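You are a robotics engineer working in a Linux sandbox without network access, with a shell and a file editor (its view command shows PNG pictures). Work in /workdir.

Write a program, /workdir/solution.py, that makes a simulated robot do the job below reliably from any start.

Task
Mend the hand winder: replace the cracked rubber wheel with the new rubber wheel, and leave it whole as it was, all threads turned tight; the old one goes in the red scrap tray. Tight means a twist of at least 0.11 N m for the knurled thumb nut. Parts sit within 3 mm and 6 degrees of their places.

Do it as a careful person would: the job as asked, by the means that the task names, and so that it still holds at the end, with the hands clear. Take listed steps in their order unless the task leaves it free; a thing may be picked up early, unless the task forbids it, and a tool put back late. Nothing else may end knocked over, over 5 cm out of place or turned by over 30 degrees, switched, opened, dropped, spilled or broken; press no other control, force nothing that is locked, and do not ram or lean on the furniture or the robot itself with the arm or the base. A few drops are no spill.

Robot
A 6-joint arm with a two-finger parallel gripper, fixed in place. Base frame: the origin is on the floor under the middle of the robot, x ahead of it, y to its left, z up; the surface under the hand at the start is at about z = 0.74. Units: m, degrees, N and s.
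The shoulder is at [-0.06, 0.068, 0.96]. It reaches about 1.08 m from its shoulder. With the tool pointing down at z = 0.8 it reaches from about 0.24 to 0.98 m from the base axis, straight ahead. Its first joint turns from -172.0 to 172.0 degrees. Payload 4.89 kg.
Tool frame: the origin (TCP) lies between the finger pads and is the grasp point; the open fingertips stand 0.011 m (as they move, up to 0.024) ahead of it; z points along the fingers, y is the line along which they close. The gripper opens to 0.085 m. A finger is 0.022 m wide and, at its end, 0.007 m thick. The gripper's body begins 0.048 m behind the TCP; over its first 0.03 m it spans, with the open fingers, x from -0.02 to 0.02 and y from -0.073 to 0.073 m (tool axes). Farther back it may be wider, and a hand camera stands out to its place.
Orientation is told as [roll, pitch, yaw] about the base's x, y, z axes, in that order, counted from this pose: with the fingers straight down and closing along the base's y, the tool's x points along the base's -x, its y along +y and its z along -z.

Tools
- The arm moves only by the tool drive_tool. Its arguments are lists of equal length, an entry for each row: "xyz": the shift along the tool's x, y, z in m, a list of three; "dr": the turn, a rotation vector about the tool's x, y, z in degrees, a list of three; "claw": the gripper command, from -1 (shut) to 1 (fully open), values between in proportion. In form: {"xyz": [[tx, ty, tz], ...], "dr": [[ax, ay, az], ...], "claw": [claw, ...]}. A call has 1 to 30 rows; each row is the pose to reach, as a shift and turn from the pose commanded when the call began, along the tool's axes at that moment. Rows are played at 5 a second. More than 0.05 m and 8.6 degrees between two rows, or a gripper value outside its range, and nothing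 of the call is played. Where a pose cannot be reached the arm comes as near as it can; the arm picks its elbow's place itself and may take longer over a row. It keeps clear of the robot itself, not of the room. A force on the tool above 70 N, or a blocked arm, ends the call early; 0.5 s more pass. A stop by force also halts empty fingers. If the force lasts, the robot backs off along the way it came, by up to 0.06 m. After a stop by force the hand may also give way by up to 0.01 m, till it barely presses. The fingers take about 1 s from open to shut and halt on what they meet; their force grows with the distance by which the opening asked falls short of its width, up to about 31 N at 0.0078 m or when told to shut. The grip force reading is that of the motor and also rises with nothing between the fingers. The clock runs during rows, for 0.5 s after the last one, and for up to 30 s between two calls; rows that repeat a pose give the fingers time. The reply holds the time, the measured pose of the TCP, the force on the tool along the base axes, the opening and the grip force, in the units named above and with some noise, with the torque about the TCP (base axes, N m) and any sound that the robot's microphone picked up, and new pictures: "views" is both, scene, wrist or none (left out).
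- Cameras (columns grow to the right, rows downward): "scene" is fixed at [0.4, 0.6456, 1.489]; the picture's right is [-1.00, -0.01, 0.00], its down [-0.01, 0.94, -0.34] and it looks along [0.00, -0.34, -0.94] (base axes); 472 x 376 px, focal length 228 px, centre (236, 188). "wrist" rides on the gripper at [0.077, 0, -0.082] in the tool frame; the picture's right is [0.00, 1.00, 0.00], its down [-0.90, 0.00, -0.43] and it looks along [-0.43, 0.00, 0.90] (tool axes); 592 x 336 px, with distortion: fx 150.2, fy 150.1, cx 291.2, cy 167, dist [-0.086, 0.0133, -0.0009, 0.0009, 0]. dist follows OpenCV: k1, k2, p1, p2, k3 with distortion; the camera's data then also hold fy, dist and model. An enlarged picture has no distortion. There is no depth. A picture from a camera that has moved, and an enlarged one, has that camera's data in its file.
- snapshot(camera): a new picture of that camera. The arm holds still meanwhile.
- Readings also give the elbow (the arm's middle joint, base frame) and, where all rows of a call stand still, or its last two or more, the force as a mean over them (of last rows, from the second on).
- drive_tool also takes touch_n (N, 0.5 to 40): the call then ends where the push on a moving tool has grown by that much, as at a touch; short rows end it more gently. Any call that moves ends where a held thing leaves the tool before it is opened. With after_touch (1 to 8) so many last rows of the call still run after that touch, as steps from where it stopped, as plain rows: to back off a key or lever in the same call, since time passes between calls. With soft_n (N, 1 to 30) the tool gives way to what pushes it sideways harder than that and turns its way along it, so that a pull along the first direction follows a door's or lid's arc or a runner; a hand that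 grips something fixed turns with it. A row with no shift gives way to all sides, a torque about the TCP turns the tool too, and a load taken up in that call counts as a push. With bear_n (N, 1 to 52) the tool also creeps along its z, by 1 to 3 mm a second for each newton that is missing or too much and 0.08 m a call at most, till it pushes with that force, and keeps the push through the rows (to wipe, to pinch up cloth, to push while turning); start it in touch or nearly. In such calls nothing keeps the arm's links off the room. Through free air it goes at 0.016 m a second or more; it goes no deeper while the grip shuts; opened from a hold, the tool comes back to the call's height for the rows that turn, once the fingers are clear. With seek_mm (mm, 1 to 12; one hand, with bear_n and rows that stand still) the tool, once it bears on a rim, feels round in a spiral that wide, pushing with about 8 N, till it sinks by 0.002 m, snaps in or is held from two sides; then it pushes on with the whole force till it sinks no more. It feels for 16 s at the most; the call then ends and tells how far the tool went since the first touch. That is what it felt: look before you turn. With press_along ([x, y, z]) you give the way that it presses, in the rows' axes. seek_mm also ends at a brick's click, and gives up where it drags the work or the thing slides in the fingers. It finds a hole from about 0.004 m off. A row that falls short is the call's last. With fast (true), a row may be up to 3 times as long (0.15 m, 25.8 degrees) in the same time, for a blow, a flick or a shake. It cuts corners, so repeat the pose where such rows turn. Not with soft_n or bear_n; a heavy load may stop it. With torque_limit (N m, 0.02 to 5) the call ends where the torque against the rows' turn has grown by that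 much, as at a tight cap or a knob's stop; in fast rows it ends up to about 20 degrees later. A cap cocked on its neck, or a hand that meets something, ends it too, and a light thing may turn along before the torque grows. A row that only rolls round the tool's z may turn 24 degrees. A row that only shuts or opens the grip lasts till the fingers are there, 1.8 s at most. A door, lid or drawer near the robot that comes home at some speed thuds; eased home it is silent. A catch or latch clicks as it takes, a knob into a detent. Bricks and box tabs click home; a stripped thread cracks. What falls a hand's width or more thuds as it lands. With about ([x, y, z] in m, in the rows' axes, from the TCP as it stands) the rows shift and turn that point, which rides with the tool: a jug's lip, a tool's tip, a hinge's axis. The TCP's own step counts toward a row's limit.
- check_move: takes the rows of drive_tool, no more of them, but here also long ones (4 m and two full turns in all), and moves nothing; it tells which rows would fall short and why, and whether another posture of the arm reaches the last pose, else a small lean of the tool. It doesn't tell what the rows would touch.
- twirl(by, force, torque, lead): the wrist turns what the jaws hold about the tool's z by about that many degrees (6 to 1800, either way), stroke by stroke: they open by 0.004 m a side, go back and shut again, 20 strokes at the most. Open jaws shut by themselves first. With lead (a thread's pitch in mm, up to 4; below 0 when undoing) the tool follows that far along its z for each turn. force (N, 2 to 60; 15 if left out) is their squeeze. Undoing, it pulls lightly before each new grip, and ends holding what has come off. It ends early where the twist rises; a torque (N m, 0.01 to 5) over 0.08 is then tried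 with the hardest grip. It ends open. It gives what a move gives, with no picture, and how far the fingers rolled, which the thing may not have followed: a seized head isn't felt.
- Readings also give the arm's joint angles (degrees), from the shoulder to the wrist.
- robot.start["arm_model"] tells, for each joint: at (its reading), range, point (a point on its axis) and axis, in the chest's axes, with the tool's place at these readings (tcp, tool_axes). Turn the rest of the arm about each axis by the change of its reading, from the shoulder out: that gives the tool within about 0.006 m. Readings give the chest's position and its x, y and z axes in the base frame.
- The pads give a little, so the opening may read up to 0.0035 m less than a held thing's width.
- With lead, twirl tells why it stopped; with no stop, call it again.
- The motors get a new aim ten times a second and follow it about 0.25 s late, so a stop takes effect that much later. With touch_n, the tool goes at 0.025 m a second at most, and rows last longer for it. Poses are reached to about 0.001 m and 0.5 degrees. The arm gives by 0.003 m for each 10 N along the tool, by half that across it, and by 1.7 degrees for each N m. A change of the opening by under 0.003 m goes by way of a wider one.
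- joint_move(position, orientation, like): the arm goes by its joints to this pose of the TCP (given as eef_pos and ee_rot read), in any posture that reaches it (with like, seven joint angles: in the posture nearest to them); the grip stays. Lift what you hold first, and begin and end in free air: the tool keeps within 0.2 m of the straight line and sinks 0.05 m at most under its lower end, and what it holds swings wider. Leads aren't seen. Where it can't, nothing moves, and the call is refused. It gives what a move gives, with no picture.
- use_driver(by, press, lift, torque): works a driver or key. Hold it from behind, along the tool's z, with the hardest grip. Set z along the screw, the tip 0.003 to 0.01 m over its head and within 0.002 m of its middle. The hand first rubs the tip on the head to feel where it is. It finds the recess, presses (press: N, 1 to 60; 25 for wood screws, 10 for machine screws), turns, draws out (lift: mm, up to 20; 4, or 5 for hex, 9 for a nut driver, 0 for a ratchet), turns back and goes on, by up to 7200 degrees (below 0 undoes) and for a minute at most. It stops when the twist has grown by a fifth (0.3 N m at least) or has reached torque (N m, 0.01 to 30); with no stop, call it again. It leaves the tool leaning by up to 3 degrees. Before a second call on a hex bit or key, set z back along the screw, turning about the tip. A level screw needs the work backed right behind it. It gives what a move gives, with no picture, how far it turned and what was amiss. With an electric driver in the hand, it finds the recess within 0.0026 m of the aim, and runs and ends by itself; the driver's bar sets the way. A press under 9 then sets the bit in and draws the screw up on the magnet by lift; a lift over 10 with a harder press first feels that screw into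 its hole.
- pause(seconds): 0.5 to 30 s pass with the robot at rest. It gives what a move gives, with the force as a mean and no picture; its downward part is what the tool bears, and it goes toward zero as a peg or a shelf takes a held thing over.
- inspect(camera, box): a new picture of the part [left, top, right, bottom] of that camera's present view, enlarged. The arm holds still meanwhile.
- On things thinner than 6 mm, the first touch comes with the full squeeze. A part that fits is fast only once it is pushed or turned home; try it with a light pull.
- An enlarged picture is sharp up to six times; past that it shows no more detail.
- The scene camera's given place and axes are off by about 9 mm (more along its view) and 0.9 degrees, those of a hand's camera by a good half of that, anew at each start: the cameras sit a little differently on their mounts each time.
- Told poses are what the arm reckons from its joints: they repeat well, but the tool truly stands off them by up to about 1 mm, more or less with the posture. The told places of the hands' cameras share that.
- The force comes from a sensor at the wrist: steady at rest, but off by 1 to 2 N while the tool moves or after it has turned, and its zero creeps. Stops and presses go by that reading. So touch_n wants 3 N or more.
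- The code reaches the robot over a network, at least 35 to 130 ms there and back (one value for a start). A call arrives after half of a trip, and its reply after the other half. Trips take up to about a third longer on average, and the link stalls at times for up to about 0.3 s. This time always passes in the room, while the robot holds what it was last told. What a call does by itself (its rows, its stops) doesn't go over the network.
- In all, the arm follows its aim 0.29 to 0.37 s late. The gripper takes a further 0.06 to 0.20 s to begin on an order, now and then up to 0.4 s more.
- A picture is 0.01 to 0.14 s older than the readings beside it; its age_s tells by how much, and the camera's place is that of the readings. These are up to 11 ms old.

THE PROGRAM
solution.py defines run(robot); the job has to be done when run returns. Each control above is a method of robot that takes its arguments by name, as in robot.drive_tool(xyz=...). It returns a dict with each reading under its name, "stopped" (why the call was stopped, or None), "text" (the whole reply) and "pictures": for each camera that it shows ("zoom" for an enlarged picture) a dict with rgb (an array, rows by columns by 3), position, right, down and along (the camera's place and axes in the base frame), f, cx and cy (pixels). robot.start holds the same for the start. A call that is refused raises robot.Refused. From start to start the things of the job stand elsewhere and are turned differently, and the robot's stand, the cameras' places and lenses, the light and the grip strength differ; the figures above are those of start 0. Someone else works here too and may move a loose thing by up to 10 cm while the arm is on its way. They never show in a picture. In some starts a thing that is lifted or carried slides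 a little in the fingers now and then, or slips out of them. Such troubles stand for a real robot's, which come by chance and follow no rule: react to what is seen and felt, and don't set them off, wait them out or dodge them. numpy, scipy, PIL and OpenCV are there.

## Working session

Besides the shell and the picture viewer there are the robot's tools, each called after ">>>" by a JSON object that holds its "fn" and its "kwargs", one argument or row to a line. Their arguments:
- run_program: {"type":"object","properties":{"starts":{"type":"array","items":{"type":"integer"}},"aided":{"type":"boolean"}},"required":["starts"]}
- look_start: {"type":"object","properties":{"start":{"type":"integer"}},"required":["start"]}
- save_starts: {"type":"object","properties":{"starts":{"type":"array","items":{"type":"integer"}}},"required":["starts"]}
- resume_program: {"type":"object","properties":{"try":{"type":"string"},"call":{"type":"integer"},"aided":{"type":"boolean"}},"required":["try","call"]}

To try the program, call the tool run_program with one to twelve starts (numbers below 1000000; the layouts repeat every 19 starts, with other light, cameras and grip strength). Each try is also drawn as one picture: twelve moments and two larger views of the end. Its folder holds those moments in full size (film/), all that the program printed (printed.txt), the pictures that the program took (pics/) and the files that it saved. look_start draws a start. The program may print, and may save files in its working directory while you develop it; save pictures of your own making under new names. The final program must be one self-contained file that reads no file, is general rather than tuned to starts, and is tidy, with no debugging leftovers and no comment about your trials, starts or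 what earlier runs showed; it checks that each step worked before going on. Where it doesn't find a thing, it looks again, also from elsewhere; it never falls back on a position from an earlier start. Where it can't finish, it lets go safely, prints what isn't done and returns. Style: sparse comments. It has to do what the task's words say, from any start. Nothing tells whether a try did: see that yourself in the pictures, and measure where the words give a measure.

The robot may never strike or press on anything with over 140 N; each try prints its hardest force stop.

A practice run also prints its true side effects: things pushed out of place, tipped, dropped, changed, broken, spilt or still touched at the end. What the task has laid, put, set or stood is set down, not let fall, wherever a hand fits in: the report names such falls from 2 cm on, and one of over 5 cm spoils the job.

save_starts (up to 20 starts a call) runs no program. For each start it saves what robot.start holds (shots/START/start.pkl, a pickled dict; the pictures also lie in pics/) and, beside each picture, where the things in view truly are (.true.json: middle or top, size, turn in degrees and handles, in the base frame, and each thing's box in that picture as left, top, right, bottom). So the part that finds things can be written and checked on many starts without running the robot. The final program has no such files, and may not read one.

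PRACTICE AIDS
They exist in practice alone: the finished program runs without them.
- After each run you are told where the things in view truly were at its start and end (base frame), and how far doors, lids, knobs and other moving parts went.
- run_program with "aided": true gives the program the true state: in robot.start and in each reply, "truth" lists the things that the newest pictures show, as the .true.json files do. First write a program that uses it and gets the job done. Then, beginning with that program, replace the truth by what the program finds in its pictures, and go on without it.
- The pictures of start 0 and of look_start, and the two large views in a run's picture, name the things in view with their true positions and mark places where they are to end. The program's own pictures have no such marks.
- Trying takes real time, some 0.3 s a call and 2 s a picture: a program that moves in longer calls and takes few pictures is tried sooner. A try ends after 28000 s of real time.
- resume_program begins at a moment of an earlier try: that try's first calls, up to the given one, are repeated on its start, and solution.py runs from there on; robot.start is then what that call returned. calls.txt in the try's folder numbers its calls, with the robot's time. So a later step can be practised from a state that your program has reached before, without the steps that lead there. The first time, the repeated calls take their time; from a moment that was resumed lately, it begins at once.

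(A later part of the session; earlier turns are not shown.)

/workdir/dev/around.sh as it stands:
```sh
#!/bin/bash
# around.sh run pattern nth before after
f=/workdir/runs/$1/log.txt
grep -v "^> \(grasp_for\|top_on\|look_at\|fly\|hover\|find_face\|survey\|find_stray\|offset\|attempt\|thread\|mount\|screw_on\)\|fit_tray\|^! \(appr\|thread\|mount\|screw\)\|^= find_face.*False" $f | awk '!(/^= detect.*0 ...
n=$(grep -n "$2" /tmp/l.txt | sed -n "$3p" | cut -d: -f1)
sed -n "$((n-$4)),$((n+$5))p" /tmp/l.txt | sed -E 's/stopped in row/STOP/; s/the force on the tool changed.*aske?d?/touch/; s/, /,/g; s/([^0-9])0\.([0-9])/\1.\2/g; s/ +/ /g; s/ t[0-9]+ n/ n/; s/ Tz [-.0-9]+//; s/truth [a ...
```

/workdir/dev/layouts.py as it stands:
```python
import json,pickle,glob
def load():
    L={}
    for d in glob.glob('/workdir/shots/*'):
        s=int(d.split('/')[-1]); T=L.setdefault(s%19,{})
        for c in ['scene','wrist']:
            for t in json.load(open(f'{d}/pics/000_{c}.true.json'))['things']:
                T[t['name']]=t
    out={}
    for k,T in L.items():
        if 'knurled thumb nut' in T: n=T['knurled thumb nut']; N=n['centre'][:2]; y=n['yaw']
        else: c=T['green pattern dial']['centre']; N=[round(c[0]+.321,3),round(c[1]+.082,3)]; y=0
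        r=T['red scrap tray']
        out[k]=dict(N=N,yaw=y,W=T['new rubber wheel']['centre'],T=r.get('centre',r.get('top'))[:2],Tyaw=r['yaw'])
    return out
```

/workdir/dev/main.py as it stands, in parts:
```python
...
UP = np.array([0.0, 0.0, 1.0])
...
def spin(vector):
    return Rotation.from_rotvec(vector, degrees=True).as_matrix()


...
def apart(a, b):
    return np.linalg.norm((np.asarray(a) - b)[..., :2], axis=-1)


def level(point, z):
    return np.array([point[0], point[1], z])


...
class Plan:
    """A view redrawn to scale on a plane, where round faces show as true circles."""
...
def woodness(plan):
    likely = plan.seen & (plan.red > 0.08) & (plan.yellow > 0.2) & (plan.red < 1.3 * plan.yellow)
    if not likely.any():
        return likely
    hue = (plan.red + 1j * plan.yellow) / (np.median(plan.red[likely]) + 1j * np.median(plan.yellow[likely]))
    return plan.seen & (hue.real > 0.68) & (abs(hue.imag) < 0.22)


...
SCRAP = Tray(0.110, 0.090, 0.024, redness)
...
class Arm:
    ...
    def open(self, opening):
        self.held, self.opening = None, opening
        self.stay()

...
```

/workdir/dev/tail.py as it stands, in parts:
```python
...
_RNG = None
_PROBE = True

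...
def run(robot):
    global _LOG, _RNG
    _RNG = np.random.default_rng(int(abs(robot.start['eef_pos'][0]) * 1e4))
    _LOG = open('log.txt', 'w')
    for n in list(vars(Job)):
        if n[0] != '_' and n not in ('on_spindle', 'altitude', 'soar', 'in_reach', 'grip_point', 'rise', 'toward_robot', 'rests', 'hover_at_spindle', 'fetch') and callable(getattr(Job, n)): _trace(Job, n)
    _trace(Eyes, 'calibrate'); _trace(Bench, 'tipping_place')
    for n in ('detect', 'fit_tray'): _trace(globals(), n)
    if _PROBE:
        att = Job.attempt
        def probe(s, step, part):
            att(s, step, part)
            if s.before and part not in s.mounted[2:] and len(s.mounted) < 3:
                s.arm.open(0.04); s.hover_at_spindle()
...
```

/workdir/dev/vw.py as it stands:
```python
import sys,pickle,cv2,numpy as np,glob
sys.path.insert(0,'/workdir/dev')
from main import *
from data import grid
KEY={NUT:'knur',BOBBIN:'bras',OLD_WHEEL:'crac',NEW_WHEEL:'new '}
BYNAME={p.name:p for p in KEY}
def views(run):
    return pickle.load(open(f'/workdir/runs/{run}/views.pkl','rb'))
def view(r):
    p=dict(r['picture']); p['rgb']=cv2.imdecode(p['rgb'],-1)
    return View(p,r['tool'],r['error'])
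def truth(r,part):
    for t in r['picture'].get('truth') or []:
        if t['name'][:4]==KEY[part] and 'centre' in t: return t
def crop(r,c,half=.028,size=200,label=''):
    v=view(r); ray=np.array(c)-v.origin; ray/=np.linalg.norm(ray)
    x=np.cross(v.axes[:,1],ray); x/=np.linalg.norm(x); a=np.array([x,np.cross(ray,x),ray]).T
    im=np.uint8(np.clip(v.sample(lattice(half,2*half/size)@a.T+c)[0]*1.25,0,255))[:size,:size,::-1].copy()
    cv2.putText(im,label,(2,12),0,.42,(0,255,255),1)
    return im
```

```bash
cd /workdir && grep -h PROBE runs/019_*/log.txt | sed -E 's/ 0\.0([0-9][0-9])[0-9]*$/ \1/' | sort | uniq -c; python dev/drops.py 019; grep -n "^! [a-z_]*(.*stopped on\|truth red" runs/019_start63/log.txt | cut -c1-120 | head -40
```

```text
      7 PROBE ['cracked wheel', 'bobbin'] bobbin 41
      1 PROBE ['cracked wheel', 'bobbin'] bobbin 42
      8 PROBE ['cracked wheel', 'bobbin'] cracked wheel None
      8 PROBE ['cracked wheel', 'bobbin'] new wheel None
      8 PROBE ['cracked wheel', 'bobbin'] thumb nut None
      8 PROBE ['cracked wheel'] bobbin None
      3 PROBE ['cracked wheel'] cracked wheel 28
      4 PROBE ['cracked wheel'] cracked wheel 29
      1 PROBE ['cracked wheel'] cracked wheel 30
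      8 PROBE ['cracked wheel'] new wheel None
      8 PROBE ['cracked wheel'] thumb nut None
      5 PROBE ['new wheel', 'bobbin'] bobbin 41
      1 PROBE ['new wheel', 'bobbin'] bobbin 42
      6 PROBE ['new wheel', 'bobbin'] cracked wheel None
      6 PROBE ['new wheel', 'bobbin'] new wheel None
      6 PROBE ['new wheel', 'bobbin'] thumb nut None
      7 PROBE ['new wheel'] bobbin None
      7 PROBE ['new wheel'] cracked wheel None
      3 PROBE ['new wheel'] new wheel 28
      4 PROBE ['new wheel'] new wheel 29
      7 PROBE ['new wheel'] thumb nut None
      8 PROBE [] bobbin None
      8 PROBE [] cracked wheel None
      8 PROBE [] new wheel None
      8 PROBE [] thumb nut None
60 thu#115 0,-97,55>1,-77,7 T0 | bob#137 -19,-35,151>-28,-79,6 T0 | thu#227 2,-78,117>2,-77,7 T0 | thu#241 1,-78,57>1,-77,7 T0 right 0
62 thu#117 86,-89,54>54,-68,7 T0 | bob#137 1,-0,146>? | new#197 -20,-22,151>-39,-29,35 T0 | bob#233 18,-29,153>49,-49,20 T9 | thu#345 52,-68,66>52,-68,7 T0 | thu#360 53,-68,66>89,-58,7 T180 right 1
63 thu#112 125,-80,100>163,-101,7 T180 | bob#142 -25,-31,152>44,-135,16 T90 | cra#227 -52,-109,115>-69,-137,6 T180 | cra#311 -50,-101,115>? | cra#337 -53,-283,199>-53,-283,10 T180 | cra#355 -52,-193,55>-50,-240,19 T90 right 4
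69 thu#109 116,-89,115>67,-79,14 T136 | cra#160 13,-112,118>10,-103,10 T0 | thu#319 8,-190,60>24,-131,14 T32 | thu#336 -1,-1,152>-111,-558,-687 T0 right 2
73 thu#109 0,-0,146>0,0,55 T0 | thu#124 0,-96,115>-37,-186,13 T90 | bob#158 0,-96,86>0,-98,6 T0 | cra#181 81,-82,120>-105,-197,6 T180 | cra#208 131,-132,97>131,-133,10 T180 | new#255 14,-96,55>18,-123,6 T0 right 1
74 thu#114 1,-69,72>1,-33,19 T0 | thu#129 0,-32,152>17,29,25 T90 | thu#176 19,31,155>17,29,25 T90 | thu#224 25,-52,147>55,-110,13 T90 | cra#275 132,-135,117>112,-114,10 T0 | new#313 -5,12,152>-52,109,16 T60 right 4
75 thu#112 53,-75,122>36,-119,13 T90 | thu#250 40,-220,56>35,-173,7 T0 | thu#266 35,-173,60>35,-173,7 T0 | thu#283 -0,0,152>23,-94,7 T180 | thu#333 40,-220,56>37,-182,7 T180 | thu#383 35,-183,120>34,-183,7 T180 right 4
81 bob#135 -112,-96,90>-118,-97,6 T0 | cra#160 -17,-136,102>-20,-142,10 T0 | new#208 -21,-48,153>-20,-52,15 T90 right 1
10:      truth red scrap tray [0.445, 0.491, 0.752] tilt 0 yaw 58.0
369:      truth red scrap tray [0.443, 0.494, 0.752] tilt 0 yaw 57.0
375:      truth red scrap tray [0.442, 0.494, 0.782] tilt 0 yaw 57.0
378:      truth red scrap tray [0.378, 0.37, 0.778] tilt 0 yaw 57.0
381:      truth red scrap tray [0.381, 0.338, 0.778] tilt 0 yaw 105.0
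385:      truth red scrap tray [0.381, 0.337, 0.756] tilt 0 yaw 105.0
388:      truth red scrap tray [0.381, 0.337, 0.752] tilt 0 yaw 105.0
394:! set_right(bobbin) Retry('the hand was stopped on its way')
395:! pick_up(bobbin) Retry('the hand was stopped on its way')
396:! park(bobbin) Retry('the hand was stopped on its way')
662:! hover([0.214, 0.6227, 0.9605], 84.75) Retry('the hand was stopped on its way')
663:! approach([0.2187, 0.6745, 0.7518], (84.75, -14, 0.044)) Retry('the hand was stopped on its way')
664:! pick_up(cracked wheel) Retry('the hand was stopped on its way')
665:! scrap(cracked wheel) Retry('the hand was stopped on its way')
1043:! set_right(cracked wheel) Retry('the hand was stopped on its way')
1044:! pick_up(cracked wheel) Retry('the hand was stopped on its way')
1045:! scrap(cracked wheel) Retry('the hand was stopped on its way')
1300:      truth red scrap tray [0.38, 0.337, 0.752] tilt 0 yaw 105.0
1521:      truth red trip lever [-0.106, 0.633, 0.872] tilt None yaw None
```

```bash
cd /workdir && bash dev/around.sh 019_start63 "DROP bobbin" 1 0 75; echo ......; bash dev/around.sh 019_start63 "DROP cracked" 1 0 70
```

```text
DROP bobbin
 #142 n5 [.4091,.5857,.892] [-.3,.4,-179.8] F [-.3,.2,.3] w .0429 the held thing left the tool 
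 bin [.465,.471,.757] tilt 90 yaw 40.0
! hover([.3585,.5245,.9122],104.4) Retry('the bobbin left the fingers')
! set_aside(bobbin) Retry('the bobbin left the fingers')
! park(bobbin) Retry('the bobbin left the fingers')
> recover(bobbin)
 #143 n2 [.4091,.5856,.892] [.2,.1,-179.8] F [-.7,1.0,.5] w .0347 
 bin [.478,.482,.756] tilt 90 yaw -139.0
> search(bobbin,[.4091,.5857,.7515])
 #144 n2 [.4091,.5856,.892] [.2,.1,-179.8] F [-.5,.7,.2] w .085 
 #145 n8 [.4105,.5863,1.0798] [.1,-.4,-179.8] F [-.3,.4,.6] w .085 
 #146 n13 [.4095,.5862,1.08] [.2,.1,90.5] F [-.7,-1.8,.2] w .085 
> changes(bobbin)
 #157 n2 [.4095,.5862,1.08] [.2,.1,90.6] F [-.2,-1.5,.3] w .085 
 #158 n4 [.3826,.5313,1.0793] [.2,.1,90.6] F [-.6,-1.1,.9] w .085 
= find_stray(bobbin) -> True
> park(bobbin)
> pick_up(bobbin)
> failed_at([.4802,.4803,.7555])
= failed_at([.4802,.4803,.7555]) -> ()
> failed_at([.4802,.4803,.7555])
= failed_at([.4802,.4803,.7555]) -> ()
> failed_at([.4802,.4803,.7555])
= failed_at([.4802,.4803,.7555]) -> ()
> failed_at([.4802,.4803,.7555])
= failed_at([.4802,.4803,.7555]) -> ()
> failed_at([.4802,.4803,.7555])
= failed_at([.4802,.4803,.7555]) -> ()
> failed_at([.4802,.4803,.7555])
= failed_at([.4802,.4803,.7555]) -> ()
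= grasp_for(bobbin,[.4802,.4803,.7555],(0,14,-14)) -> (56.81,0,.039)
 #160 n2 [.3825,.5315,1.0793] [.2,.1,90.6] F [-.6,-.7,1.4] w .0394 
> approach([.4802,.4803,.7555],(56.81,0,.039))
 #161 n6 [.4807,.4805,1.08] [-.1,.2,56.8] F [-.6,-2.0,1.9] w .0398 
 #162 n11 [.4805,.4804,.852] [-.1,-.1,56.9] F [-.9,-2.3,1.9] w .0394 
= detect(view163,bobbin,[.4802,.4803,.7555],.045,.0004) -> (.1465,[.4918,.509,.7555])
= look_at(bobbin) -> False
> search(bobbin,[.4802,.4803,.7555])
 #164 n2 [.4805,.4803,.8521] [-.1,-.1,56.9] F [-.8,-2.2,2.2] w .0846 
 #165 n9 [.4797,.4799,1.08] [-.1,-.1,56.9] F [-1.1,-2.2,.9] w .0846 
 #166 n6 [.4806,.4806,1.0799] [.0,-.1,90.2] F [-.6,-1.1,1.4] w .0846 
> changes(bobbin)
 #177 n2 [.4806,.4806,1.0799] [.0,-.1,90.1] F [-.7,-1.2,.9] w .0846 
 #178 n6 [.3829,.5308,1.0794] [-.1,-.1,90.2] F [-.1,-1.4,1.3] w .0846 
= find_stray(bobbin) -> True
> set_right(bobbin)
> lengthwise(bobbin)
> changes(bobbin)
 #180 n2 [.3829,.5308,1.0794] [.0,-.1,90.1] F [-.2,-1.5,1.1] w .0846 
 #181 n2 [.3829,.5308,1.0794] [.0,-.1,90.6] F [-.2,-1.2,.7] w .0846 
= lengthwise(bobbin) -> 38.84
> failed_at([.4796,.4809,.7555])
= failed_at([.4796,.4809,.7555]) -> ()
> failed_at([.4796,.4809,.7555])
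= failed_at([.4796,.4809,.7555]) -> ()
> failed_at([.4796,.4809,.7555])
= failed_at([.4796,.4809,.7555]) -> ()
> failed_at([.4796,.4809,.7555])
= failed_at([.4796,.4809,.7555]) -> ()
> failed_at([.4796,.4809,.7555])
= failed_at([.4796,.4809,.7555]) -> ()
> failed_at([.4796,.4809,.7555])
= failed_at([.4796,.4809,.7555]) -> ()
= grasp_for(bobbin,[.4796,.4809,.7555],(0,14,-14),38.84) -> (56.89,0,.039)
 #183 n2 [.3829,.5307,1.0803] [.0,-.1,90.6] F [.2,-1.3,.9] w .0394 
> approach([.4796,.4809,.7555],(56.89,0,.039))
 #184 n6 [.4796,.481,1.0807] [-.1,.2,56.9] F [-1.0,-1.5,1.4] w .0394 
 #185 n11 [.4792,.4812,.8519] [.0,-.1,56.9] F [-1.2,-1.4,1.2] w .0394 
 #186 n22 [.4791,.481,.7689] [.0,.0,56.9] F [-.5,-1.2,.6] w .0394 {4} 
 #187 n2 [.4792,.481,.7692] [-.1,.0,56.9] F [.4,-.7,1.3] w .0144 
 ray [.443,.494,.752] tilt 0 yaw 57.0
 #188 n1 [.4792,.481,.7692] [-.1,.0,56.9] F [.1,-.8,1.2] w .0144 
= tipping_place() -> ([.4145,.3565,.7398],15.15)
 #189 n4 [.4791,.4807,.7995] [.0,.0,56.9] F [.7,-1.2,-.7] w .0144 
 bin [.478,.482,.787] tilt 90 yaw -123.0
......
DROP cracked wheel
 #227 n14 [.3824,.5078,.8547] [.0,.1,83.8] F [1.0,3.5,-2.2] w .0429 the held thing left the tool ['thud']
 eel [.365,.48,.746] tilt 180 yaw 82.0
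! hover([.3842,.6699,.9166],84.17) Retry('the cracked wheel left the fingers')
! scrap(cracked wheel) Retry('the cracked wheel left the fingers')
> recover(cracked wheel)
 #228 n2 [.3825,.5076,.8549] [.0,.1,83.8] F [1.0,3.6,-2.1] w .0406 
> search(cracked wheel,[.3824,.5078,.7518])
 #229 n2 [.3825,.5076,.8549] [.0,.1,83.8] F [.8,3.3,-1.9] w .085 
 #230 n9 [.382,.5067,1.0799] [.0,.1,83.8] F [.4,3.9,-2.7] w .085 
 #231 n2 [.3824,.5076,1.0799] [.0,.0,90.5] F [1.4,3.7,-2.4] w .085 
= detect(view233,cracked wheel,[.3824,.5078,.7518],.125,.0006) -> (.7533,[.2782,.6153,.7518])
= find_face(cracked wheel,[.3824,.5078,.7518],.3) -> True
> scrap(cracked wheel)
> failed_at([.2782,.6153,.7518])
= failed_at([.2782,.6153,.7518]) -> ()
> pick_up(cracked wheel)
> failed_at([.2782,.6153,.7518])
= failed_at([.2782,.6153,.7518]) -> ()
> failed_at([.2782,.6153,.7518])
= failed_at([.2782,.6153,.7518]) -> ()
> failed_at([.2782,.6153,.7518])
= failed_at([.2782,.6153,.7518]) -> ()
> failed_at([.2782,.6153,.7518])
= failed_at([.2782,.6153,.7518]) -> ()
> failed_at([.2782,.6153,.7518])
= failed_at([.2782,.6153,.7518]) -> ()
> failed_at([.2782,.6153,.7518])
= failed_at([.2782,.6153,.7518]) -> ()
= grasp_for(cracked wheel,[.2782,.6153,.7518],(0,14,-14)) -> (147.5,0,.044)
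 #234 n2 [.3823,.5075,1.08] [.0,.0,90.5] F [1.2,4.1,-2.8] w .0441 
> approach([.2782,.6153,.7518],(147.5,0,.044))
 #235 n9 [.2779,.6146,1.0804] [-.2,.2,147.5] F [1.4,4.7,-3.9] w .0441 
 #236 n11 [.2776,.6158,.8523] [-.1,-.4,147.5] F [1.6,5.0,-3.3] w .0441 
= detect(view237,cracked wheel,[.2782,.6153,.7518],.045,.0004) -> (.524,[.278,.6151,.7518])
= look_at(cracked wheel) -> False
> search(cracked wheel,[.2782,.6153,.7518])
 #238 n2 [.2775,.6157,.8521] [-.1,-.3,147.5] F [1.9,5.1,-3.6] w .0846 
 #239 n9 [.2774,.6158,1.0796] [.0,.0,147.5] F [1.4,5.0,-3.0] w .0846 
 #240 n9 [.2775,.6158,1.0796] [-.1,.0,90.5] F [.3,3.6,-2.0] w .0846 
= detect(view242,cracked wheel,[.2782,.6153,.7518],.125,.0006) -> (.7008,[.2782,.6133,.7518])
= detect(view243,cracked wheel,[.2782,.4153,.7518],.125,.0006) -> (.6281,[.3647,.4795,.7518])
= detect(view247,cracked wheel,[.4782,.4153,.7518],.125,.0006) -> (.6517,[.3646,.4797,.7518])
= find_face(cracked wheel,[.2782,.6153,.7518],.3) -> True
> set_right(cracked wheel)
> lengthwise(cracked wheel)
> changes(cracked wheel)
 #251 n2 [.2775,.6158,1.0796] [-.1,.0,90.6] F [.6,4.0,-2.1] w .0846 
 #252 n7 [.3823,.5312,1.0798] [.0,.0,90.6] F [.8,4.0,-2.2] w .0846 
> failed_at([.2782,.6133,.7518])
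= failed_at([.2782,.6133,.7518]) -> ()
> failed_at([.2782,.6133,.7518])
= failed_at([.2782,.6133,.7518]) -> ()
> failed_at([.2782,.6133,.7518])
= failed_at([.2782,.6133,.7518]) -> ()
> failed_at([.2782,.6133,.7518])
= failed_at([.2782,.6133,.7518]) -> ()
> failed_at([.2782,.6133,.7518])
= failed_at([.2782,.6133,.7518]) -> ()
> failed_at([.2782,.6133,.7518])
= failed_at([.2782,.6133,.7518]) -> ()
= grasp_for(cracked wheel,[.2782,.6133,.7518],(0,14,-14),None) -> (63.41,0,.037)
 #254 n2 [.3823,.5312,1.0798] [.0,.0,90.6] F [1.1,4.0,-2.3] w .0371 
> approach([.2782,.6133,.7518],(63.41,0,.037))
 #255 n7 [.2782,.6136,1.0799] [.0,.1,63.2] F [.9,3.0,-1.3] w .0371 
 #256 n11 [.2785,.6138,.8517] [.0,.1,63.3] F [1.0,3.3,-1.8] w .0371 
 #257 n12 [.2782,.6134,.8052] [.0,.1,63.3] F [-.3,-.5,.6] w .0371 {4} 
 eel [.219,.674,.746] tilt 0 yaw -71.0
 #258 n11 [.2782,.6138,.7667] [.0,.1,63.3] F [.4,-.7,-.5] w .0371 {4} STOP 11: touch 
 #259 n2 [.2782,.6138,.7667] [.0,.1,63.3] F [.3,.1,-.5] w .0 
 #260 n1 [.2783,.6138,.7667] [.0,.1,63.3] F [.3,-.1,-.4] w .0 
```

```bash
cd /workdir && sed -i "s/'hover_at_spindle', 'fetch')/'hover_at_spindle', 'fetch', 'failed_at')/; s/^_PROBE = True/_PROBE = False/" dev/tail.py && sed -i '/failed_at/d' runs/019_*/log.txt && bash dev/around.sh 019_start81 "DROP new" 1 0 400 | grep -v "^ #\|^> appr\|^> chan" | head -60; echo ....; bash dev/around.sh 019_start63 "set_right(cracked wheel) Retry('the hand" 1 22 0
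```

```text
DROP new wheel
 eel [.464,.565,.755] tilt 90 yaw 1.0
! hover([.4841,.6168,.74],180.7) Retry('the new wheel left the fingers')
> recover(new wheel)
> search(new wheel,[.463,.5692,.752])
= detect(view214,new wheel,[.463,.5692,.752],.125,.0006) -> (.6228,[.5434,.5922,.752])
= find_face(new wheel,[.463,.5692,.752],.3) -> True
> pick_up(new wheel)
= grasp_for(new wheel,[.5434,.5922,.752],(0,14,-14)) -> (91.77,0,.044)
= detect(view226,new wheel,[.5434,.5922,.752],.045,.0004) -> (.5082,[.5407,.5948,.752])
= look_at(new wheel) -> False
> search(new wheel,[.5434,.5922,.752])
= detect(view233,new wheel,[.3434,.5922,.752],.125,.0006) -> (.5574,[.465,.4815,.752])
= detect(view238,new wheel,[.3434,.3922,.752],.125,.0006) -> (.5724,[.4649,.4816,.752])
= find_face(new wheel,[.5434,.5922,.752],.3) -> True
= grasp_for(new wheel,[.4649,.4816,.752],(0,14,-14)) -> (90.7,0,.037)
= detect(view243,new wheel,[.4649,.4816,.752],.045,.0004) -> (.04209,[.5028,.4414,.752])
= look_at(new wheel) -> False
> search(new wheel,[.4649,.4816,.752])
= detect(view252,new wheel,[.4649,.6816,.752],.125,.0006) -> (.5359,[.5439,.5952,.752])
= find_stray(new wheel) -> True
= grasp_for(new wheel,[.4618,.5652,.752],(0,14,-14)) -> (92.58,0,.037)
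= detect(view263,new wheel,[.4618,.5652,.752],.045,.0004) -> (.1152,[.4251,.5955,.752])
= look_at(new wheel) -> False
> search(new wheel,[.4618,.5652,.752])
= detect(view268,new wheel,[.4618,.5652,.752],.125,.0006) -> (.6277,[.5432,.5922,.752])
= find_face(new wheel,[.4618,.5652,.752],.3) -> True
= grasp_for(new wheel,[.5432,.5922,.752],(0,14,-14)) -> (91.77,0,.044)
= detect(view280,new wheel,[.5432,.5922,.752],.045,.0004) -> (.5003,[.5403,.5949,.752])
= look_at(new wheel) -> False
> search(new wheel,[.5432,.5922,.752])
= detect(view287,new wheel,[.3432,.5922,.752],.125,.0006) -> (.5678,[.465,.4813,.752])
= detect(view292,new wheel,[.3432,.3922,.752],.125,.0006) -> (.5788,[.4648,.4815,.752])
= find_face(new wheel,[.5432,.5922,.752],.3) -> True
= grasp_for(new wheel,[.4648,.4815,.752],(0,14,-14)) -> (90.8,0,.037)
= detect(view297,new wheel,[.4648,.4815,.752],.045,.0004) -> (.04313,[.506,.4452,.752])
= look_at(new wheel) -> False
> search(new wheel,[.4648,.4815,.752])
= detect(view306,new wheel,[.4648,.6815,.752],.125,.0006) -> (.545,[.5435,.5947,.752])
= find_stray(new wheel) -> True
= grasp_for(new wheel,[.4625,.5651,.752],(0,14,-14)) -> (92.53,0,.037)
= detect(view317,new wheel,[.4625,.5651,.752],.045,.0004) -> (.105,[.4254,.596,.752])
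= look_at(new wheel) -> False
> search(new wheel,[.4625,.5651,.752])
= detect(view322,new wheel,[.4625,.5651,.752],.125,.0006) -> (.6509,[.5435,.5921,.752])
= find_face(new wheel,[.4625,.5651,.752],.3) -> True
! pick_up(new wheel) Retry('the new wheel was not where it had been seen')
> recover(new wheel)
> pick_up(new wheel)
= grasp_for(new wheel,[.5435,.5921,.752],(0,14,-14)) -> (91.75,0,.044)
= detect(view335,new wheel,[.5435,.5921,.752],.045,.0004) -> (.5003,[.5404,.5951,.752])
= look_at(new wheel) -> False
> search(new wheel,[.5435,.5921,.752])
= detect(view342,new wheel,[.3435,.5921,.752],.125,.0006) -> (.562,[.4651,.4814,.752])
= detect(view347,new wheel,[.3435,.3921,.752],.125,.0006) -> (.5743,[.465,.4816,.752])
= find_face(new wheel,[.5435,.5921,.752],.3) -> True
= grasp_for(new wheel,[.465,.4816,.752],(0,14,-14)) -> (90.5,0,.037)
= detect(view352,new wheel,[.465,.4816,.752],.045,.0004) -> (.04356,[.5054,.4448,.752])
= look_at(new wheel) -> False
> search(new wheel,[.465,.4816,.752])
....
 eel [.371,.521,.776] tilt 0 yaw -73.0
 #402 n12 [.4941,.4363,.7947] [-.1,.1,90.2] F [.0,.0,.2] w .03 
 eel [.494,.435,.775] tilt 0 yaw -73.0
 #403 n9 [.4939,.4365,.7942] [.0,-.1,-29.7] F [-1.6,-5.2,2.3] w .03 
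 eel [.493,.437,.774] tilt 0 yaw 167.0
> lower(cracked wheel,[.4945,.4365,.7518],.046)
 #404 n6 [.4943,.437,.7728] [.0,-.1,-29.7] F [.0,.9,.5] w .03 {4} 
 eel [.493,.438,.753] tilt 0 yaw 167.0
 #405 n15 [.4942,.4369,.7657] [.0,-.1,-29.7] F [.0,-.6,.3] w .03 {3} STOP 10: touch 
 eel [.493,.438,.746] tilt 0 yaw 167.0
 #406 n2 [.4942,.4369,.7657] [.0,-.1,-29.7] F [.0,-.4,-.1] w .046 
 #407 n4 [.4946,.4364,.7767] [.1,.4,-29.7] F [-.2,.2,-.5] w .046 {5} 
= detect(view408,cracked wheel,[.4945,.4365,.7518],.045,.0004) -> (.3581,[.4985,.4396,.7518])
= look_at(cracked wheel) -> False
 #409 n6 [.4884,.4397,.7737] [.0,-34.8,-29.7] F [-.1,.3,-.2] w .046 
 #410 n6 [.4877,.4404,.7653] [-.1,-34.8,-29.6] F [.4,.3,-.1] w .046 {4} 
 #411 n2 [.4877,.4405,.7655] [.0,-34.8,-29.7] F [.9,.8,.6] w .03 
 #412 n1 [.4877,.4404,.7655] [.0,-34.8,-29.7] F [.8,.8,.7] w .03 
 #413 n4 [.4878,.4401,.777] [-.1,-34.8,-29.6] F [.6,-.4,-.2] w .03 
 eel [.493,.437,.757] tilt 0 yaw 167.0
 #414 n12 [.5053,.4312,.7789] [.6,41.7,-28.9] F [-.7,-.2,-.8] w .03 STOP 12: the arm was blocked (hand on something outside); th 
 eel [.49,.44,.769] tilt 77 yaw -156.0
! set_right(cracked wheel) Retry('the hand was stopped on its way')
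```

```bash
cd /workdir && bash dev/around.sh 019_start62 "DROP bobbin" 2 0 200 | grep -v "^ #.*w [.0-9]* $\|^> appr\|^> chan" | head -50; echo ....; bash dev/around.sh 019_start69 "set_right(thumb nut) Retry('the fingers missed" 1 32 0
```

```text
DROP bobbin
 #233 n10 [.5022,.5876,.8932] [.1,-.2,1.1] F [-.1,.0,-.2] w .0425 the held thing left the tool ['thud']
 bin [.533,.568,.76] tilt 9 yaw -30.0
! hover([.485,.6171,.7402],.778) Retry('the bobbin left the fingers')
> recover(bobbin)
> search(bobbin,[.5022,.5876,.7519])
= detect(view239,bobbin,[.5022,.5876,.7519],.125,.0006) -> (.8648,[.5352,.5713,.7519])
= find_face(bobbin,[.5022,.5876,.7519],.3) -> True
> pick_up(bobbin)
= grasp_for(bobbin,[.5352,.5713,.7519],(0,14,-14)) -> (90.6,0,.032)
= detect(view243,bobbin,[.5352,.5713,.7519],.045,.0004) -> (.8904,[.5332,.5752,.7519])
= look_at(bobbin) -> True
= grasp_for(bobbin,[.5332,.5752,.7519],(0,14,-14)) -> (91.55,0,.039)
= detect(view246,bobbin,[.5332,.5752,.7519],.045,.0004) -> (.8916,[.5335,.575,.7519])
= look_at(bobbin) -> True
 #247 n19 [.5337,.575,.7752] [.0,-.1,91.7] F [.2,.2,.5] w .0396 {5} STOP 18: touch 
! pick_up(bobbin) Retry('the fingers met something over the bobbin')
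> recover(bobbin)
> pick_up(bobbin)
= grasp_for(bobbin,[.5335,.575,.7519],(0,14,-14)) -> (46.52,0,.039)
= detect(view252,bobbin,[.5335,.575,.7519],.045,.0004) -> (.8671,[.5381,.5734,.7519])
= look_at(bobbin) -> True
= grasp_for(bobbin,[.5381,.5734,.7519],(0,14,-14)) -> (43.18,0,.039)
= detect(view255,bobbin,[.5381,.5734,.7519],.045,.0004) -> (.8738,[.5379,.5733,.7519])
= look_at(bobbin) -> True
 #256 n19 [.5387,.5734,.7778] [-.1,.0,43.2] F [.7,.3,1.0] w .0396 {5} STOP 18: touch 
 bin [.534,.568,.76] tilt 9 yaw -29.0
 nut [.538,.549,.748] tilt 1 yaw 93.0
! pick_up(bobbin) Retry('the fingers met something over the bobbin')
> recover(bobbin)
 bin [.532,.569,.76] tilt 8 yaw -29.0
 nut [.536,.549,.747] tilt 0 yaw 93.0
 bin [.532,.569,.76] tilt 9 yaw -29.0
> pick_up(bobbin)
= grasp_for(bobbin,[.5379,.5733,.7519],(0,14,-14)) -> (-46.82,0,.032)
= detect(view261,bobbin,[.5379,.5733,.7519],.045,.0004) -> (.7908,[.5371,.5654,.7519])
= look_at(bobbin) -> True
= grasp_for(bobbin,[.5371,.5654,.7519],(0,14,-14)) -> (90.84,0,.032)
= detect(view265,bobbin,[.5371,.5654,.7519],.045,.0004) -> (.8868,[.5319,.5772,.7519])
= look_at(bobbin) -> True
= grasp_for(bobbin,[.5319,.5772,.7519],(0,14,-14)) -> (181.7,0,.032)
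= detect(view269,bobbin,[.5319,.5772,.7519],.045,.0004) -> (.8606,[.5261,.5695,.7519])
= look_at(bobbin) -> True
= grasp_for(bobbin,[.5261,.5695,.7519],(0,14,-14)) -> (88.7,-14,.032)
 #273 n3 [.5254,.5446,.8525] [-.1,-14.3,88.6] F [.2,.0,.4] w .032 {8} 
= detect(view274,bobbin,[.5261,.5695,.7519],.045,.0004) -> (.8164,[.5335,.5818,.7519])
= look_at(bobbin) -> True
= grasp_for(bobbin,[.533,.5724,.7639],(0,14,-14)) -> (-91.57,0,.039)
 #280 n4 [.5331,.5729,.8524] [-.3,-.1,-91.6] F [-.1,-.3,-.5] w .0392 {8} 
= detect(view281,bobbin,[.533,.5724,.7639],.045,.0004) -> (.8927,[.5328,.5691,.7639])
....
= grasp_for(thumb nut,[.6867,-.2473,.7549],(0,14,-14)) -> (100.5,0,.033)
 #260 n2 [.7678,-.1837,.8514] [-.1,.3,91.0] F [.6,.2,-.1] w .0337 
> approach([.6867,-.2473,.7549],(100.5,0,.033))
 #261 n6 [.687,-.248,.8524] [.1,-.1,91.0] F [.2,-.1,.0] w .0337 
 #262 n3 [.6871,-.2479,.8523] [.1,-.1,100.5] F [1.0,-.1,-.4] w .0337 
= detect(view263,thumb nut,[.6867,-.2473,.7549],.045,.0004) -> (.3915,[.6876,-.2529,.7549])
= look_at(thumb nut) -> False
> search(thumb nut,[.6867,-.2473,.7549])
 #264 n2 [.6871,-.2479,.8524] [.1,-.1,100.5] F [.7,.5,-.6] w .0851 
 #265 n9 [.687,-.2478,1.0798] [.1,-.1,100.5] F [.6,-.2,-.1] w .0851 
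 #266 n15 [.6863,-.2472,1.0795] [.0,-.2,1.0] F [-3.0,1.0,-3.9] w .0851 
> changes(thumb nut)
 #277 n2 [.6863,-.2472,1.0795] [.0,-.2,1.0] F [-2.7,1.4,-3.7] w .0851 
 #278 n5 [.6706,-.1587,1.0798] [.0,-.2,1.0] F [-3.1,.4,-4.0] w .0851 
= find_stray(thumb nut) -> True
> set_right(thumb nut)
> lengthwise(thumb nut)
> changes(thumb nut)
 #280 n2 [.6706,-.1589,1.0798] [.0,-.2,1.0] F [-3.2,.2,-3.9] w .0851 
 #281 n2 [.6706,-.1589,1.0798] [.0,-.2,1.0] F [-3.1,.8,-3.6] w .0851 
= lengthwise(thumb nut) -> 16.36
= grasp_for(thumb nut,[.6875,-.2476,.7549],(0,14,-14),16.36) -> (-76.54,0,.04)
 #283 n2 [.6706,-.1589,1.0798] [.0,-.2,1.0] F [-3.0,.2,-3.9] w .04 
> approach([.6875,-.2476,.7549],(-76.54,0,.04))
 #284 n12 [.687,-.2479,1.08] [-.2,.0,-76.5] F [-5.9,2.9,-6.3] w .04 
 #285 n11 [.6868,-.2474,.8515] [-.2,.0,-76.4] F [-6.2,1.7,-6.1] w .04 
 #286 n12 [.6874,-.2471,.8051] [-.2,.0,-76.4] F [-.2,.1,-.4] w .04 {4} 
 #287 n11 [.6875,-.2472,.7864] [-.2,.0,-76.4] F [.0,-.1,1.1] w .04 {4} STOP 7: touch 
 nut [.687,-.251,.754] tilt 137 yaw 36.0
 #288 n2 [.6877,-.2475,.7878] [-.1,.0,-76.4] F [.7,1.0,2.8] w .0 
 nut [.69,-.253,.747] tilt 180 yaw 27.0
 #289 n1 [.6876,-.2475,.7878] [-.1,.0,-76.4] F [.4,.7,2.7] w .0 
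! set_right(thumb nut) Retry('the fingers missed the thumb nut')
```

```bash
cd /workdir && cat dev/drops.py; for r in 010 011 012 013 014 015 016 019; do python dev/drops.py $r 2>/dev/null | tr '|' '\n' | grep '\*' | sed "s/^/$r /"; done; grep -l "left the tool" runs/01[0-3]*/log.txt; bash dev/around.sh 013_start60 "left the tool" 1 12 3
```

```text
import sys,re,glob,numpy as np
sys.path.insert(0,'/workdir/dev')
from layouts import load
LL=load()
for d in sorted(glob.glob(f'/workdir/runs/{sys.argv[1]}_start*'),key=lambda d:int(d.split('start')[1])):
    L=open(d+'/log.txt').read().split('\n'); s=int(d.split('start')[1]); v=LL[s%19]
    c,sn=np.cos(np.radians(v['yaw'])),np.sin(np.radians(v['yaw']))
    def uv(p):
        e=np.array(p[:2])-v['N']; return ','.join('%.0f'%(x*1e3) for x in (c*e[0]+sn*e[1],-sn*e[0]+c*e[1],p[2]-.74))
    out=[]
    for i,l in enumerate(L):
        if l.startswith('DROP') or 'left the tool' in l and not L[i-1].startswith('DROP'):
            name=l[5:] if l[0]=='D' else re.search(r"Retry\('the (.*) left",L[i+1]+L[i+2]+L[i+3]+L[i+4])[1]
            key={'thu':'knur','bob':'bras','cra':'crac','new':'new '}[name[:3]]
            m=re.search(r'#(\d+).*?(\[.*?\])',L[i+(l[0]=='D')]); t=None
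            for k in L[i+1:]:
                q=re.match(r'\s+truth (.*?) (\[.*\]) tilt (\S+)',k)
                if q and q[1][:4]==key: t=q
                if k.startswith(('= grasp_for','> withdraw','> attempt','> take_off','> screw_on')): break
            out.append(f"{'' if l[0]=='D' else '*'}{name[:3]}#{m[1]} {uv(eval(m[2]))}>{uv(eval(t[2]))+' T'+t[3] if t else '?'}")
    print(s,' | '.join(out),'right',sum(l.startswith('> set_right') for l in L))
013 60 *new#159 -104,-151,111>? right 0
014 83 *thu#112 0,-1,112>0,0,55 T0 
015  *thu#270 72,-71,66>67,-59,13 T90 
015 83 *thu#116 1,-84,57>2,-77,7 T180 
015  *thu#439 -77,-218,55>-78,-218,7 T0 
runs/013_start60/log.txt
 #149 n16 [.3989,.3678,.8519] [.1,-.2,122.0] F [1.3,-.4,-1.1] w .0437 
 #150 n3 [.399,.3679,.8518] [.2,-.2,133.6] F [1.4,.1,-.3] w .0437 
 #151 n3 [.3806,.3504,.8518] [.1,-.2,133.6] F [1.3,-.4,.9] w .0437 
= detect(view152,new wheel,[.3803,.3507,.7517],.045,.0004) -> (.9684,[.3802,.3521,.7517])
= look_at(new wheel) -> True
 #153 n19 [.3808,.352,.765] [-.1,.1,133.6] F [.2,.0,-1.2] w .0437 {5} 
 #154 n2 [.3808,.352,.765] [-.2,.1,133.6] F [-.3,.2,-.9] w .03 
 #155 n1 [.3808,.352,.765] [-.2,.1,133.6] F [-.1,.1,-.7] w .03 
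 #156 n9 [.3802,.3517,.8521] [-.1,.1,133.6] F [-.6,.2,-1.4] w .03 
= turning_point([.3802,.3517,.8521],133.6,[.5838,.6667,.8517],180.7) -> [.407,.4092,.8519]
 #157 n4 [.4069,.4096,.8513] [-.2,.1,133.6] F [-.3,.9,-1.7] w .03 
 #158 n5 [.4069,.4096,.8512] [-.1,.1,-179.6] F [-.2,.2,-1.0] w .03 
 #159 n14 [.4803,.5159,.8509] [.4,-.2,-179.6] F [.0,-.1,-1.9] w .0207 STOP 8: the held thing left the tool; the commanded pose is 
! hover([.5838,.6667,.7397],180.7) Retry('the new wheel left the fingers')
> recover(new wheel)
 #160 n2 [.4798,.5149,.8516] [.4,-.2,-179.6] F [-.6,.6,-1.3] w .0395 
```

View /workdir/runs/019_start63/film.png

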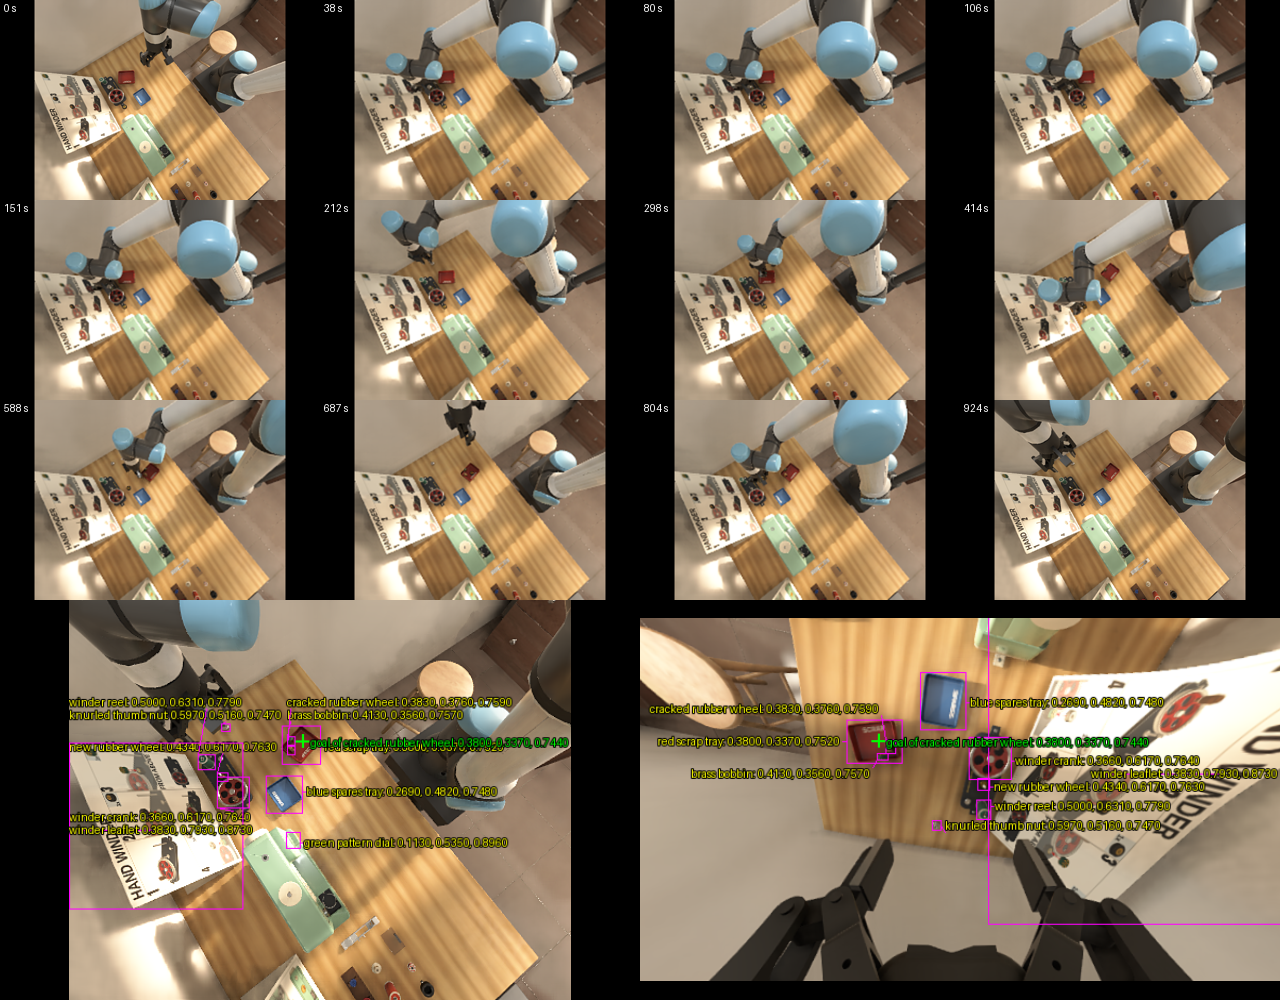

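```bash
cd /workdir && python -c "
import cv2,numpy as np
ims=[cv2.resize(cv2.imread(f'runs/019_start{s}/map.png'),None,fx=1.5,fy=1.5,interpolation=0) for s in (63,73,69)]
cv2.imwrite('v/maps.png',np.hstack(ims))"; grep -h "tipping_place\|^error" runs/019_start*/log.txt | cut -c1-150; grep -h "blocked" runs/019_start*/log.txt | cut -c1-190
```

```text
error [-0.0025, 0.0002, -0.0061, 0.297, -0.2621, 0.021] spindle [0.5838, 0.6668, 0.7398] cpu 15.162623835
= tipping_place() -> ([0.525, 0.3971, 0.7402], 55.49)
error [-0.0025, -0.0048, -0.0036, 0.4773, -0.2023, 0.1332] spindle [0.485, 0.6171, 0.7402] cpu 22.368197154
= tipping_place() -> ([0.4145, 0.3565, 0.7398], 15.15)
= tipping_place() -> ([0.4945, 0.4165, 0.7398], -31.22)
= tipping_place() -> ([0.4945, 0.4365, 0.7398], -29.87)
error [0.0014, 0.0015, 0.0064, 0.1178, -0.203, -0.1144] spindle [0.4345, 0.6165, 0.7398] cpu 51.429662224
= tipping_place() -> ([0.5268, -0.164, 0.7399], 85.65)
error [0.0041, 0.0011, -0.0052, 0.6002, 0.2837, 0.3732] spindle [0.7668, -0.184, 0.7399] cpu 30.623619066
= tipping_place() -> ([0.4543, 0.447, 0.7398], 123.6)
error [0.0017, 0.0013, -0.0037, 0.7777, 0.0543, 0.1051] spindle [0.4343, 0.667, 0.7398] cpu 22.304241429
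= tipping_place() -> ([0.3743, 0.3969, 0.7403], -53.38)
= tipping_place() -> ([0.3743, 0.3969, 0.7403], -53.38)
= tipping_place() -> ([0.3543, 0.3969, 0.7403], -51.57)
= tipping_place() -> ([0.3743, 0.3969, 0.7403], -53.38)
error [-0.0046, 0.0017, 0.0027, -0.2793, 0.3859, 0.6304] spindle [0.3343, 0.6169, 0.7403] cpu 29.192953176
= tipping_place() -> ([0.5241, 0.397, 0.7402], 55.54)
= tipping_place() -> ([0.5241, 0.397, 0.7402], 55.54)
= tipping_place() -> ([0.5041, 0.397, 0.7402], 41.79)
= tipping_place() -> ([0.5041, 0.397, 0.7402], 41.79)
error [0.0002, 0.0041, -0.0028, -0.0684, 0.2865, -0.0781] spindle [0.4841, 0.617, 0.7402] cpu 30.501408693
error [0.0005, -0.0021, -0.003, -0.2658, 0.0001, -0.3818] spindle [0.4841, 0.6168, 0.74] cpu 107.306496039
   #414 t657 n12 [0.5053, 0.4312, 0.7789] [0.6, 41.7, -28.9] F [-0.7, -0.2, -0.8] Tz -0.13 w 0.03  stopped in row 12: the arm was blocked (hand on something outside); th  
   #415 t658 n3 [0.5017, 0.4302, 0.7821] [0.1, 42.5, -28.8] F [-0.4, 0.9, 0.0] Tz -0.01 w 0.03  stopped in row 3: the arm was blocked (hand on something outside); the  
```

View /workdir/v/maps.png

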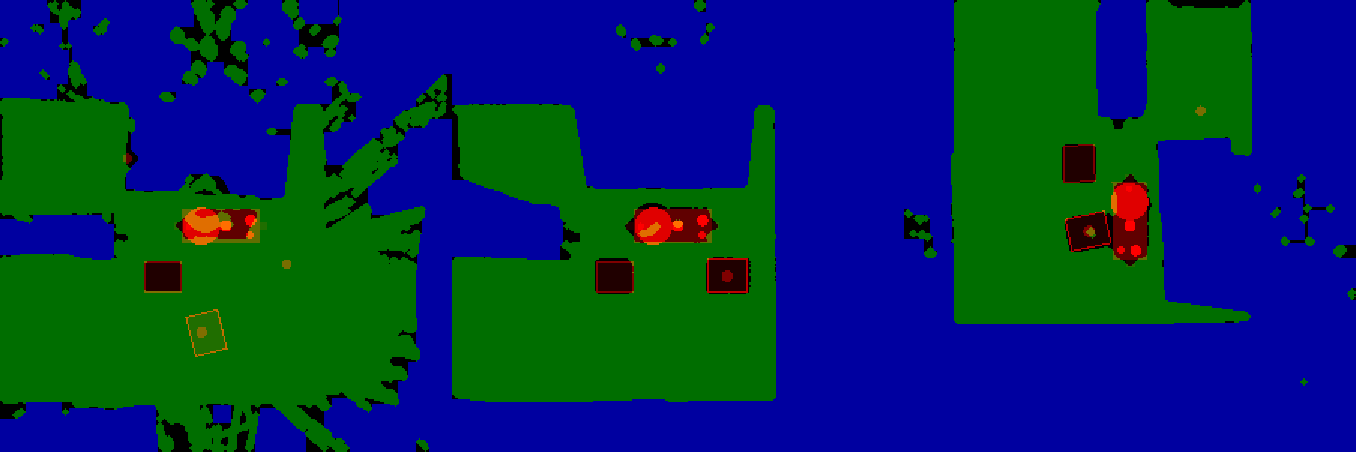

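```bash
cd /workdir && cat > dev/t9.py <<'E'
from vw import *
from layouts import load
LL=load()
out=[]
for d in sorted(glob.glob('/workdir/runs/01[3-9]_start*/views.pkl')):
    run=d.split('/')[-2]; L=LL[int(run.split('start')[1])%19]; sp=level(L['N'],.74)
    res=[]
    for k,r in views(run).items():
        if r['what']!='SCRAP': continue
        v=view(r); p=Plan(v,sp,.6,.004); w=ndimage.binary_opening(woodness(p),iterations=2)
        uv=(p.points-sp)@spin(UP*L['yaw'])
        if not res: first=w.copy(); wall=np.percentile(uv[...,0][w],99.7)
        bad=(w&((uv[...,0]>wall+.03)|(uv[...,1]<-.5))).sum()
        res.append((k,round(v.origin[2]-.74,2),int(bad)))
        if bad>500 and len(out)<3: out.append(np.hstack([cv2.resize(v.picture['rgb'][...,::-1],(530,301)),np.uint8(np.dstack([w*200]*3))[::-1]]))
    print(run,[x for x in res if x[2]>30])
cv2.imwrite('/workdir/v/a.png',np.vstack(out))
E
cd dev && python t9.py | grep -v "\[\]"
```

```text
014_start69 [(179, np.float64(0.43), 154)]
014_start76 [(150, np.float64(0.19), 138), (259, np.float64(0.42), 556), (271, np.float64(0.42), 484)]
014_start77 [(187, np.float64(0.42), 430), (199, np.float64(0.42), 169)]
014_start83 [(311, np.float64(0.43), 656), (782, np.float64(0.43), 664), (1099, np.float64(0.43), 636)]
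014_start87 [(320, np.float64(0.41), 301), (332, np.float64(0.41), 243)]
015_start76 [(160, np.float64(0.14), 250), (167, np.float64(0.19), 42)]
015_start77 [(147, np.float64(0.2), 38)]
016_start77 [(147, np.float64(0.2), 36)]
019_start63 [(216, np.float64(0.13), 6000), (219, np.float64(0.13), 4530), (223, np.float64(0.13), 3203), (225, np.float64(0.13), 3470), (336, np.float64(0.13), 606), (353, np.float64(0.13), 3090), (420, np.float64(0.13), 3272), (574, np.float64(0.41), 46), (616, np.float64(0.41), 656), (628, np.float64(0.42), 392)]
019_start69 [(412, np.float64(0.43), 155)]
019_start74 [(291, np.float64(0.14), 45)]
```

View /workdir/v/a.png

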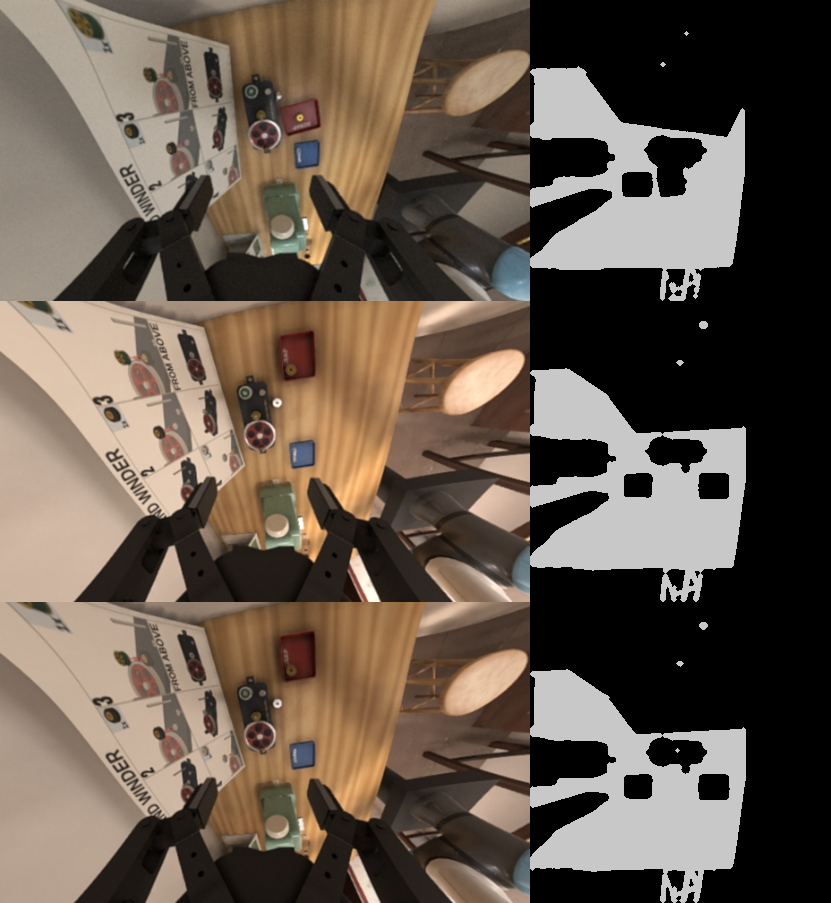

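```bash
cd /workdir && cat > dev/t9.py <<'E'
from vw import *
from layouts import load
import re
LL=load()
lo=[];hi=[]
for d in sorted(glob.glob('/workdir/runs/01[3-9]_start*/views.pkl')):
    run=d.split('/')[-2]; L=LL[int(run.split('start')[1])%19]
    V=views(run)
    for m in re.finditer(r'fit_tray\(view(\d+), SCRAP.*-> \(([-\d.e]+), (\[.*\]), (\d+)',open(f'/workdir/runs/{run}/log.txt').read()):
        r=V[int(m[1])]; h=r['picture']['position'][2]-.74
        e=apart(eval(m[3])[:2],np.array(L['T'][:2]))
        (lo if h<.3 else hi).append((float(m[2]),round(float(e),3),run,int(m[1]),round(float(h),2),r['held']))
for n,a in (('lo',lo),('hi',hi)):
    ok=[x for x in a if x[1]<.012]
    print(n,len(ok),np.percentile([x[0] for x in ok],[0,5,50]),np.percentile([x[1] for x in ok],[50,95,100]),sorted(ok)[:4])
    for x in a:
        if x[1]>=.012 and (n=='lo' or '63' not in x[2]): print('  ',x)
E
cd dev && python t9.py
```

```text
lo 47 [0.5643  0.60335 0.7831 ] [0.003  0.0047 0.006 ] [(0.5643, 0.004, '019_start75', 165, 0.14, True), (0.5853, 0.001, '015_start76', 160, 0.14, True), (0.6005, 0.003, '016_start75', 152, 0.14, True), (0.61, 0.001, '019_start74', 291, 0.14, True)]
   (0.9173, 0.18, '019_start63', 216, 0.14, True)
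   (0.5599, 0.151, '019_start63', 219, 0.14, True)
   (0.6634, 0.173, '019_start63', 223, 0.14, True)
   (0.6137, 0.189, '019_start63', 225, 0.14, True)
   (0.5449, 0.168, '019_start63', 336, 0.14, True)
   (0.6123, 0.188, '019_start63', 353, 0.14, True)
   (0.5846, 0.165, '019_start63', 420, 0.14, True)
hi 582 [0.6401   0.821765 0.87105 ] [0.003 0.006 0.008] [(0.6401, 0.002, '019_start74', 377, 0.42, False), (0.6656, 0.004, '015_start93', 410, 0.42, False), (0.6692, 0.004, '015_start93', 614, 0.42, False), (0.6769, 0.003, '015_start93', 580, 0.42, False)]
```

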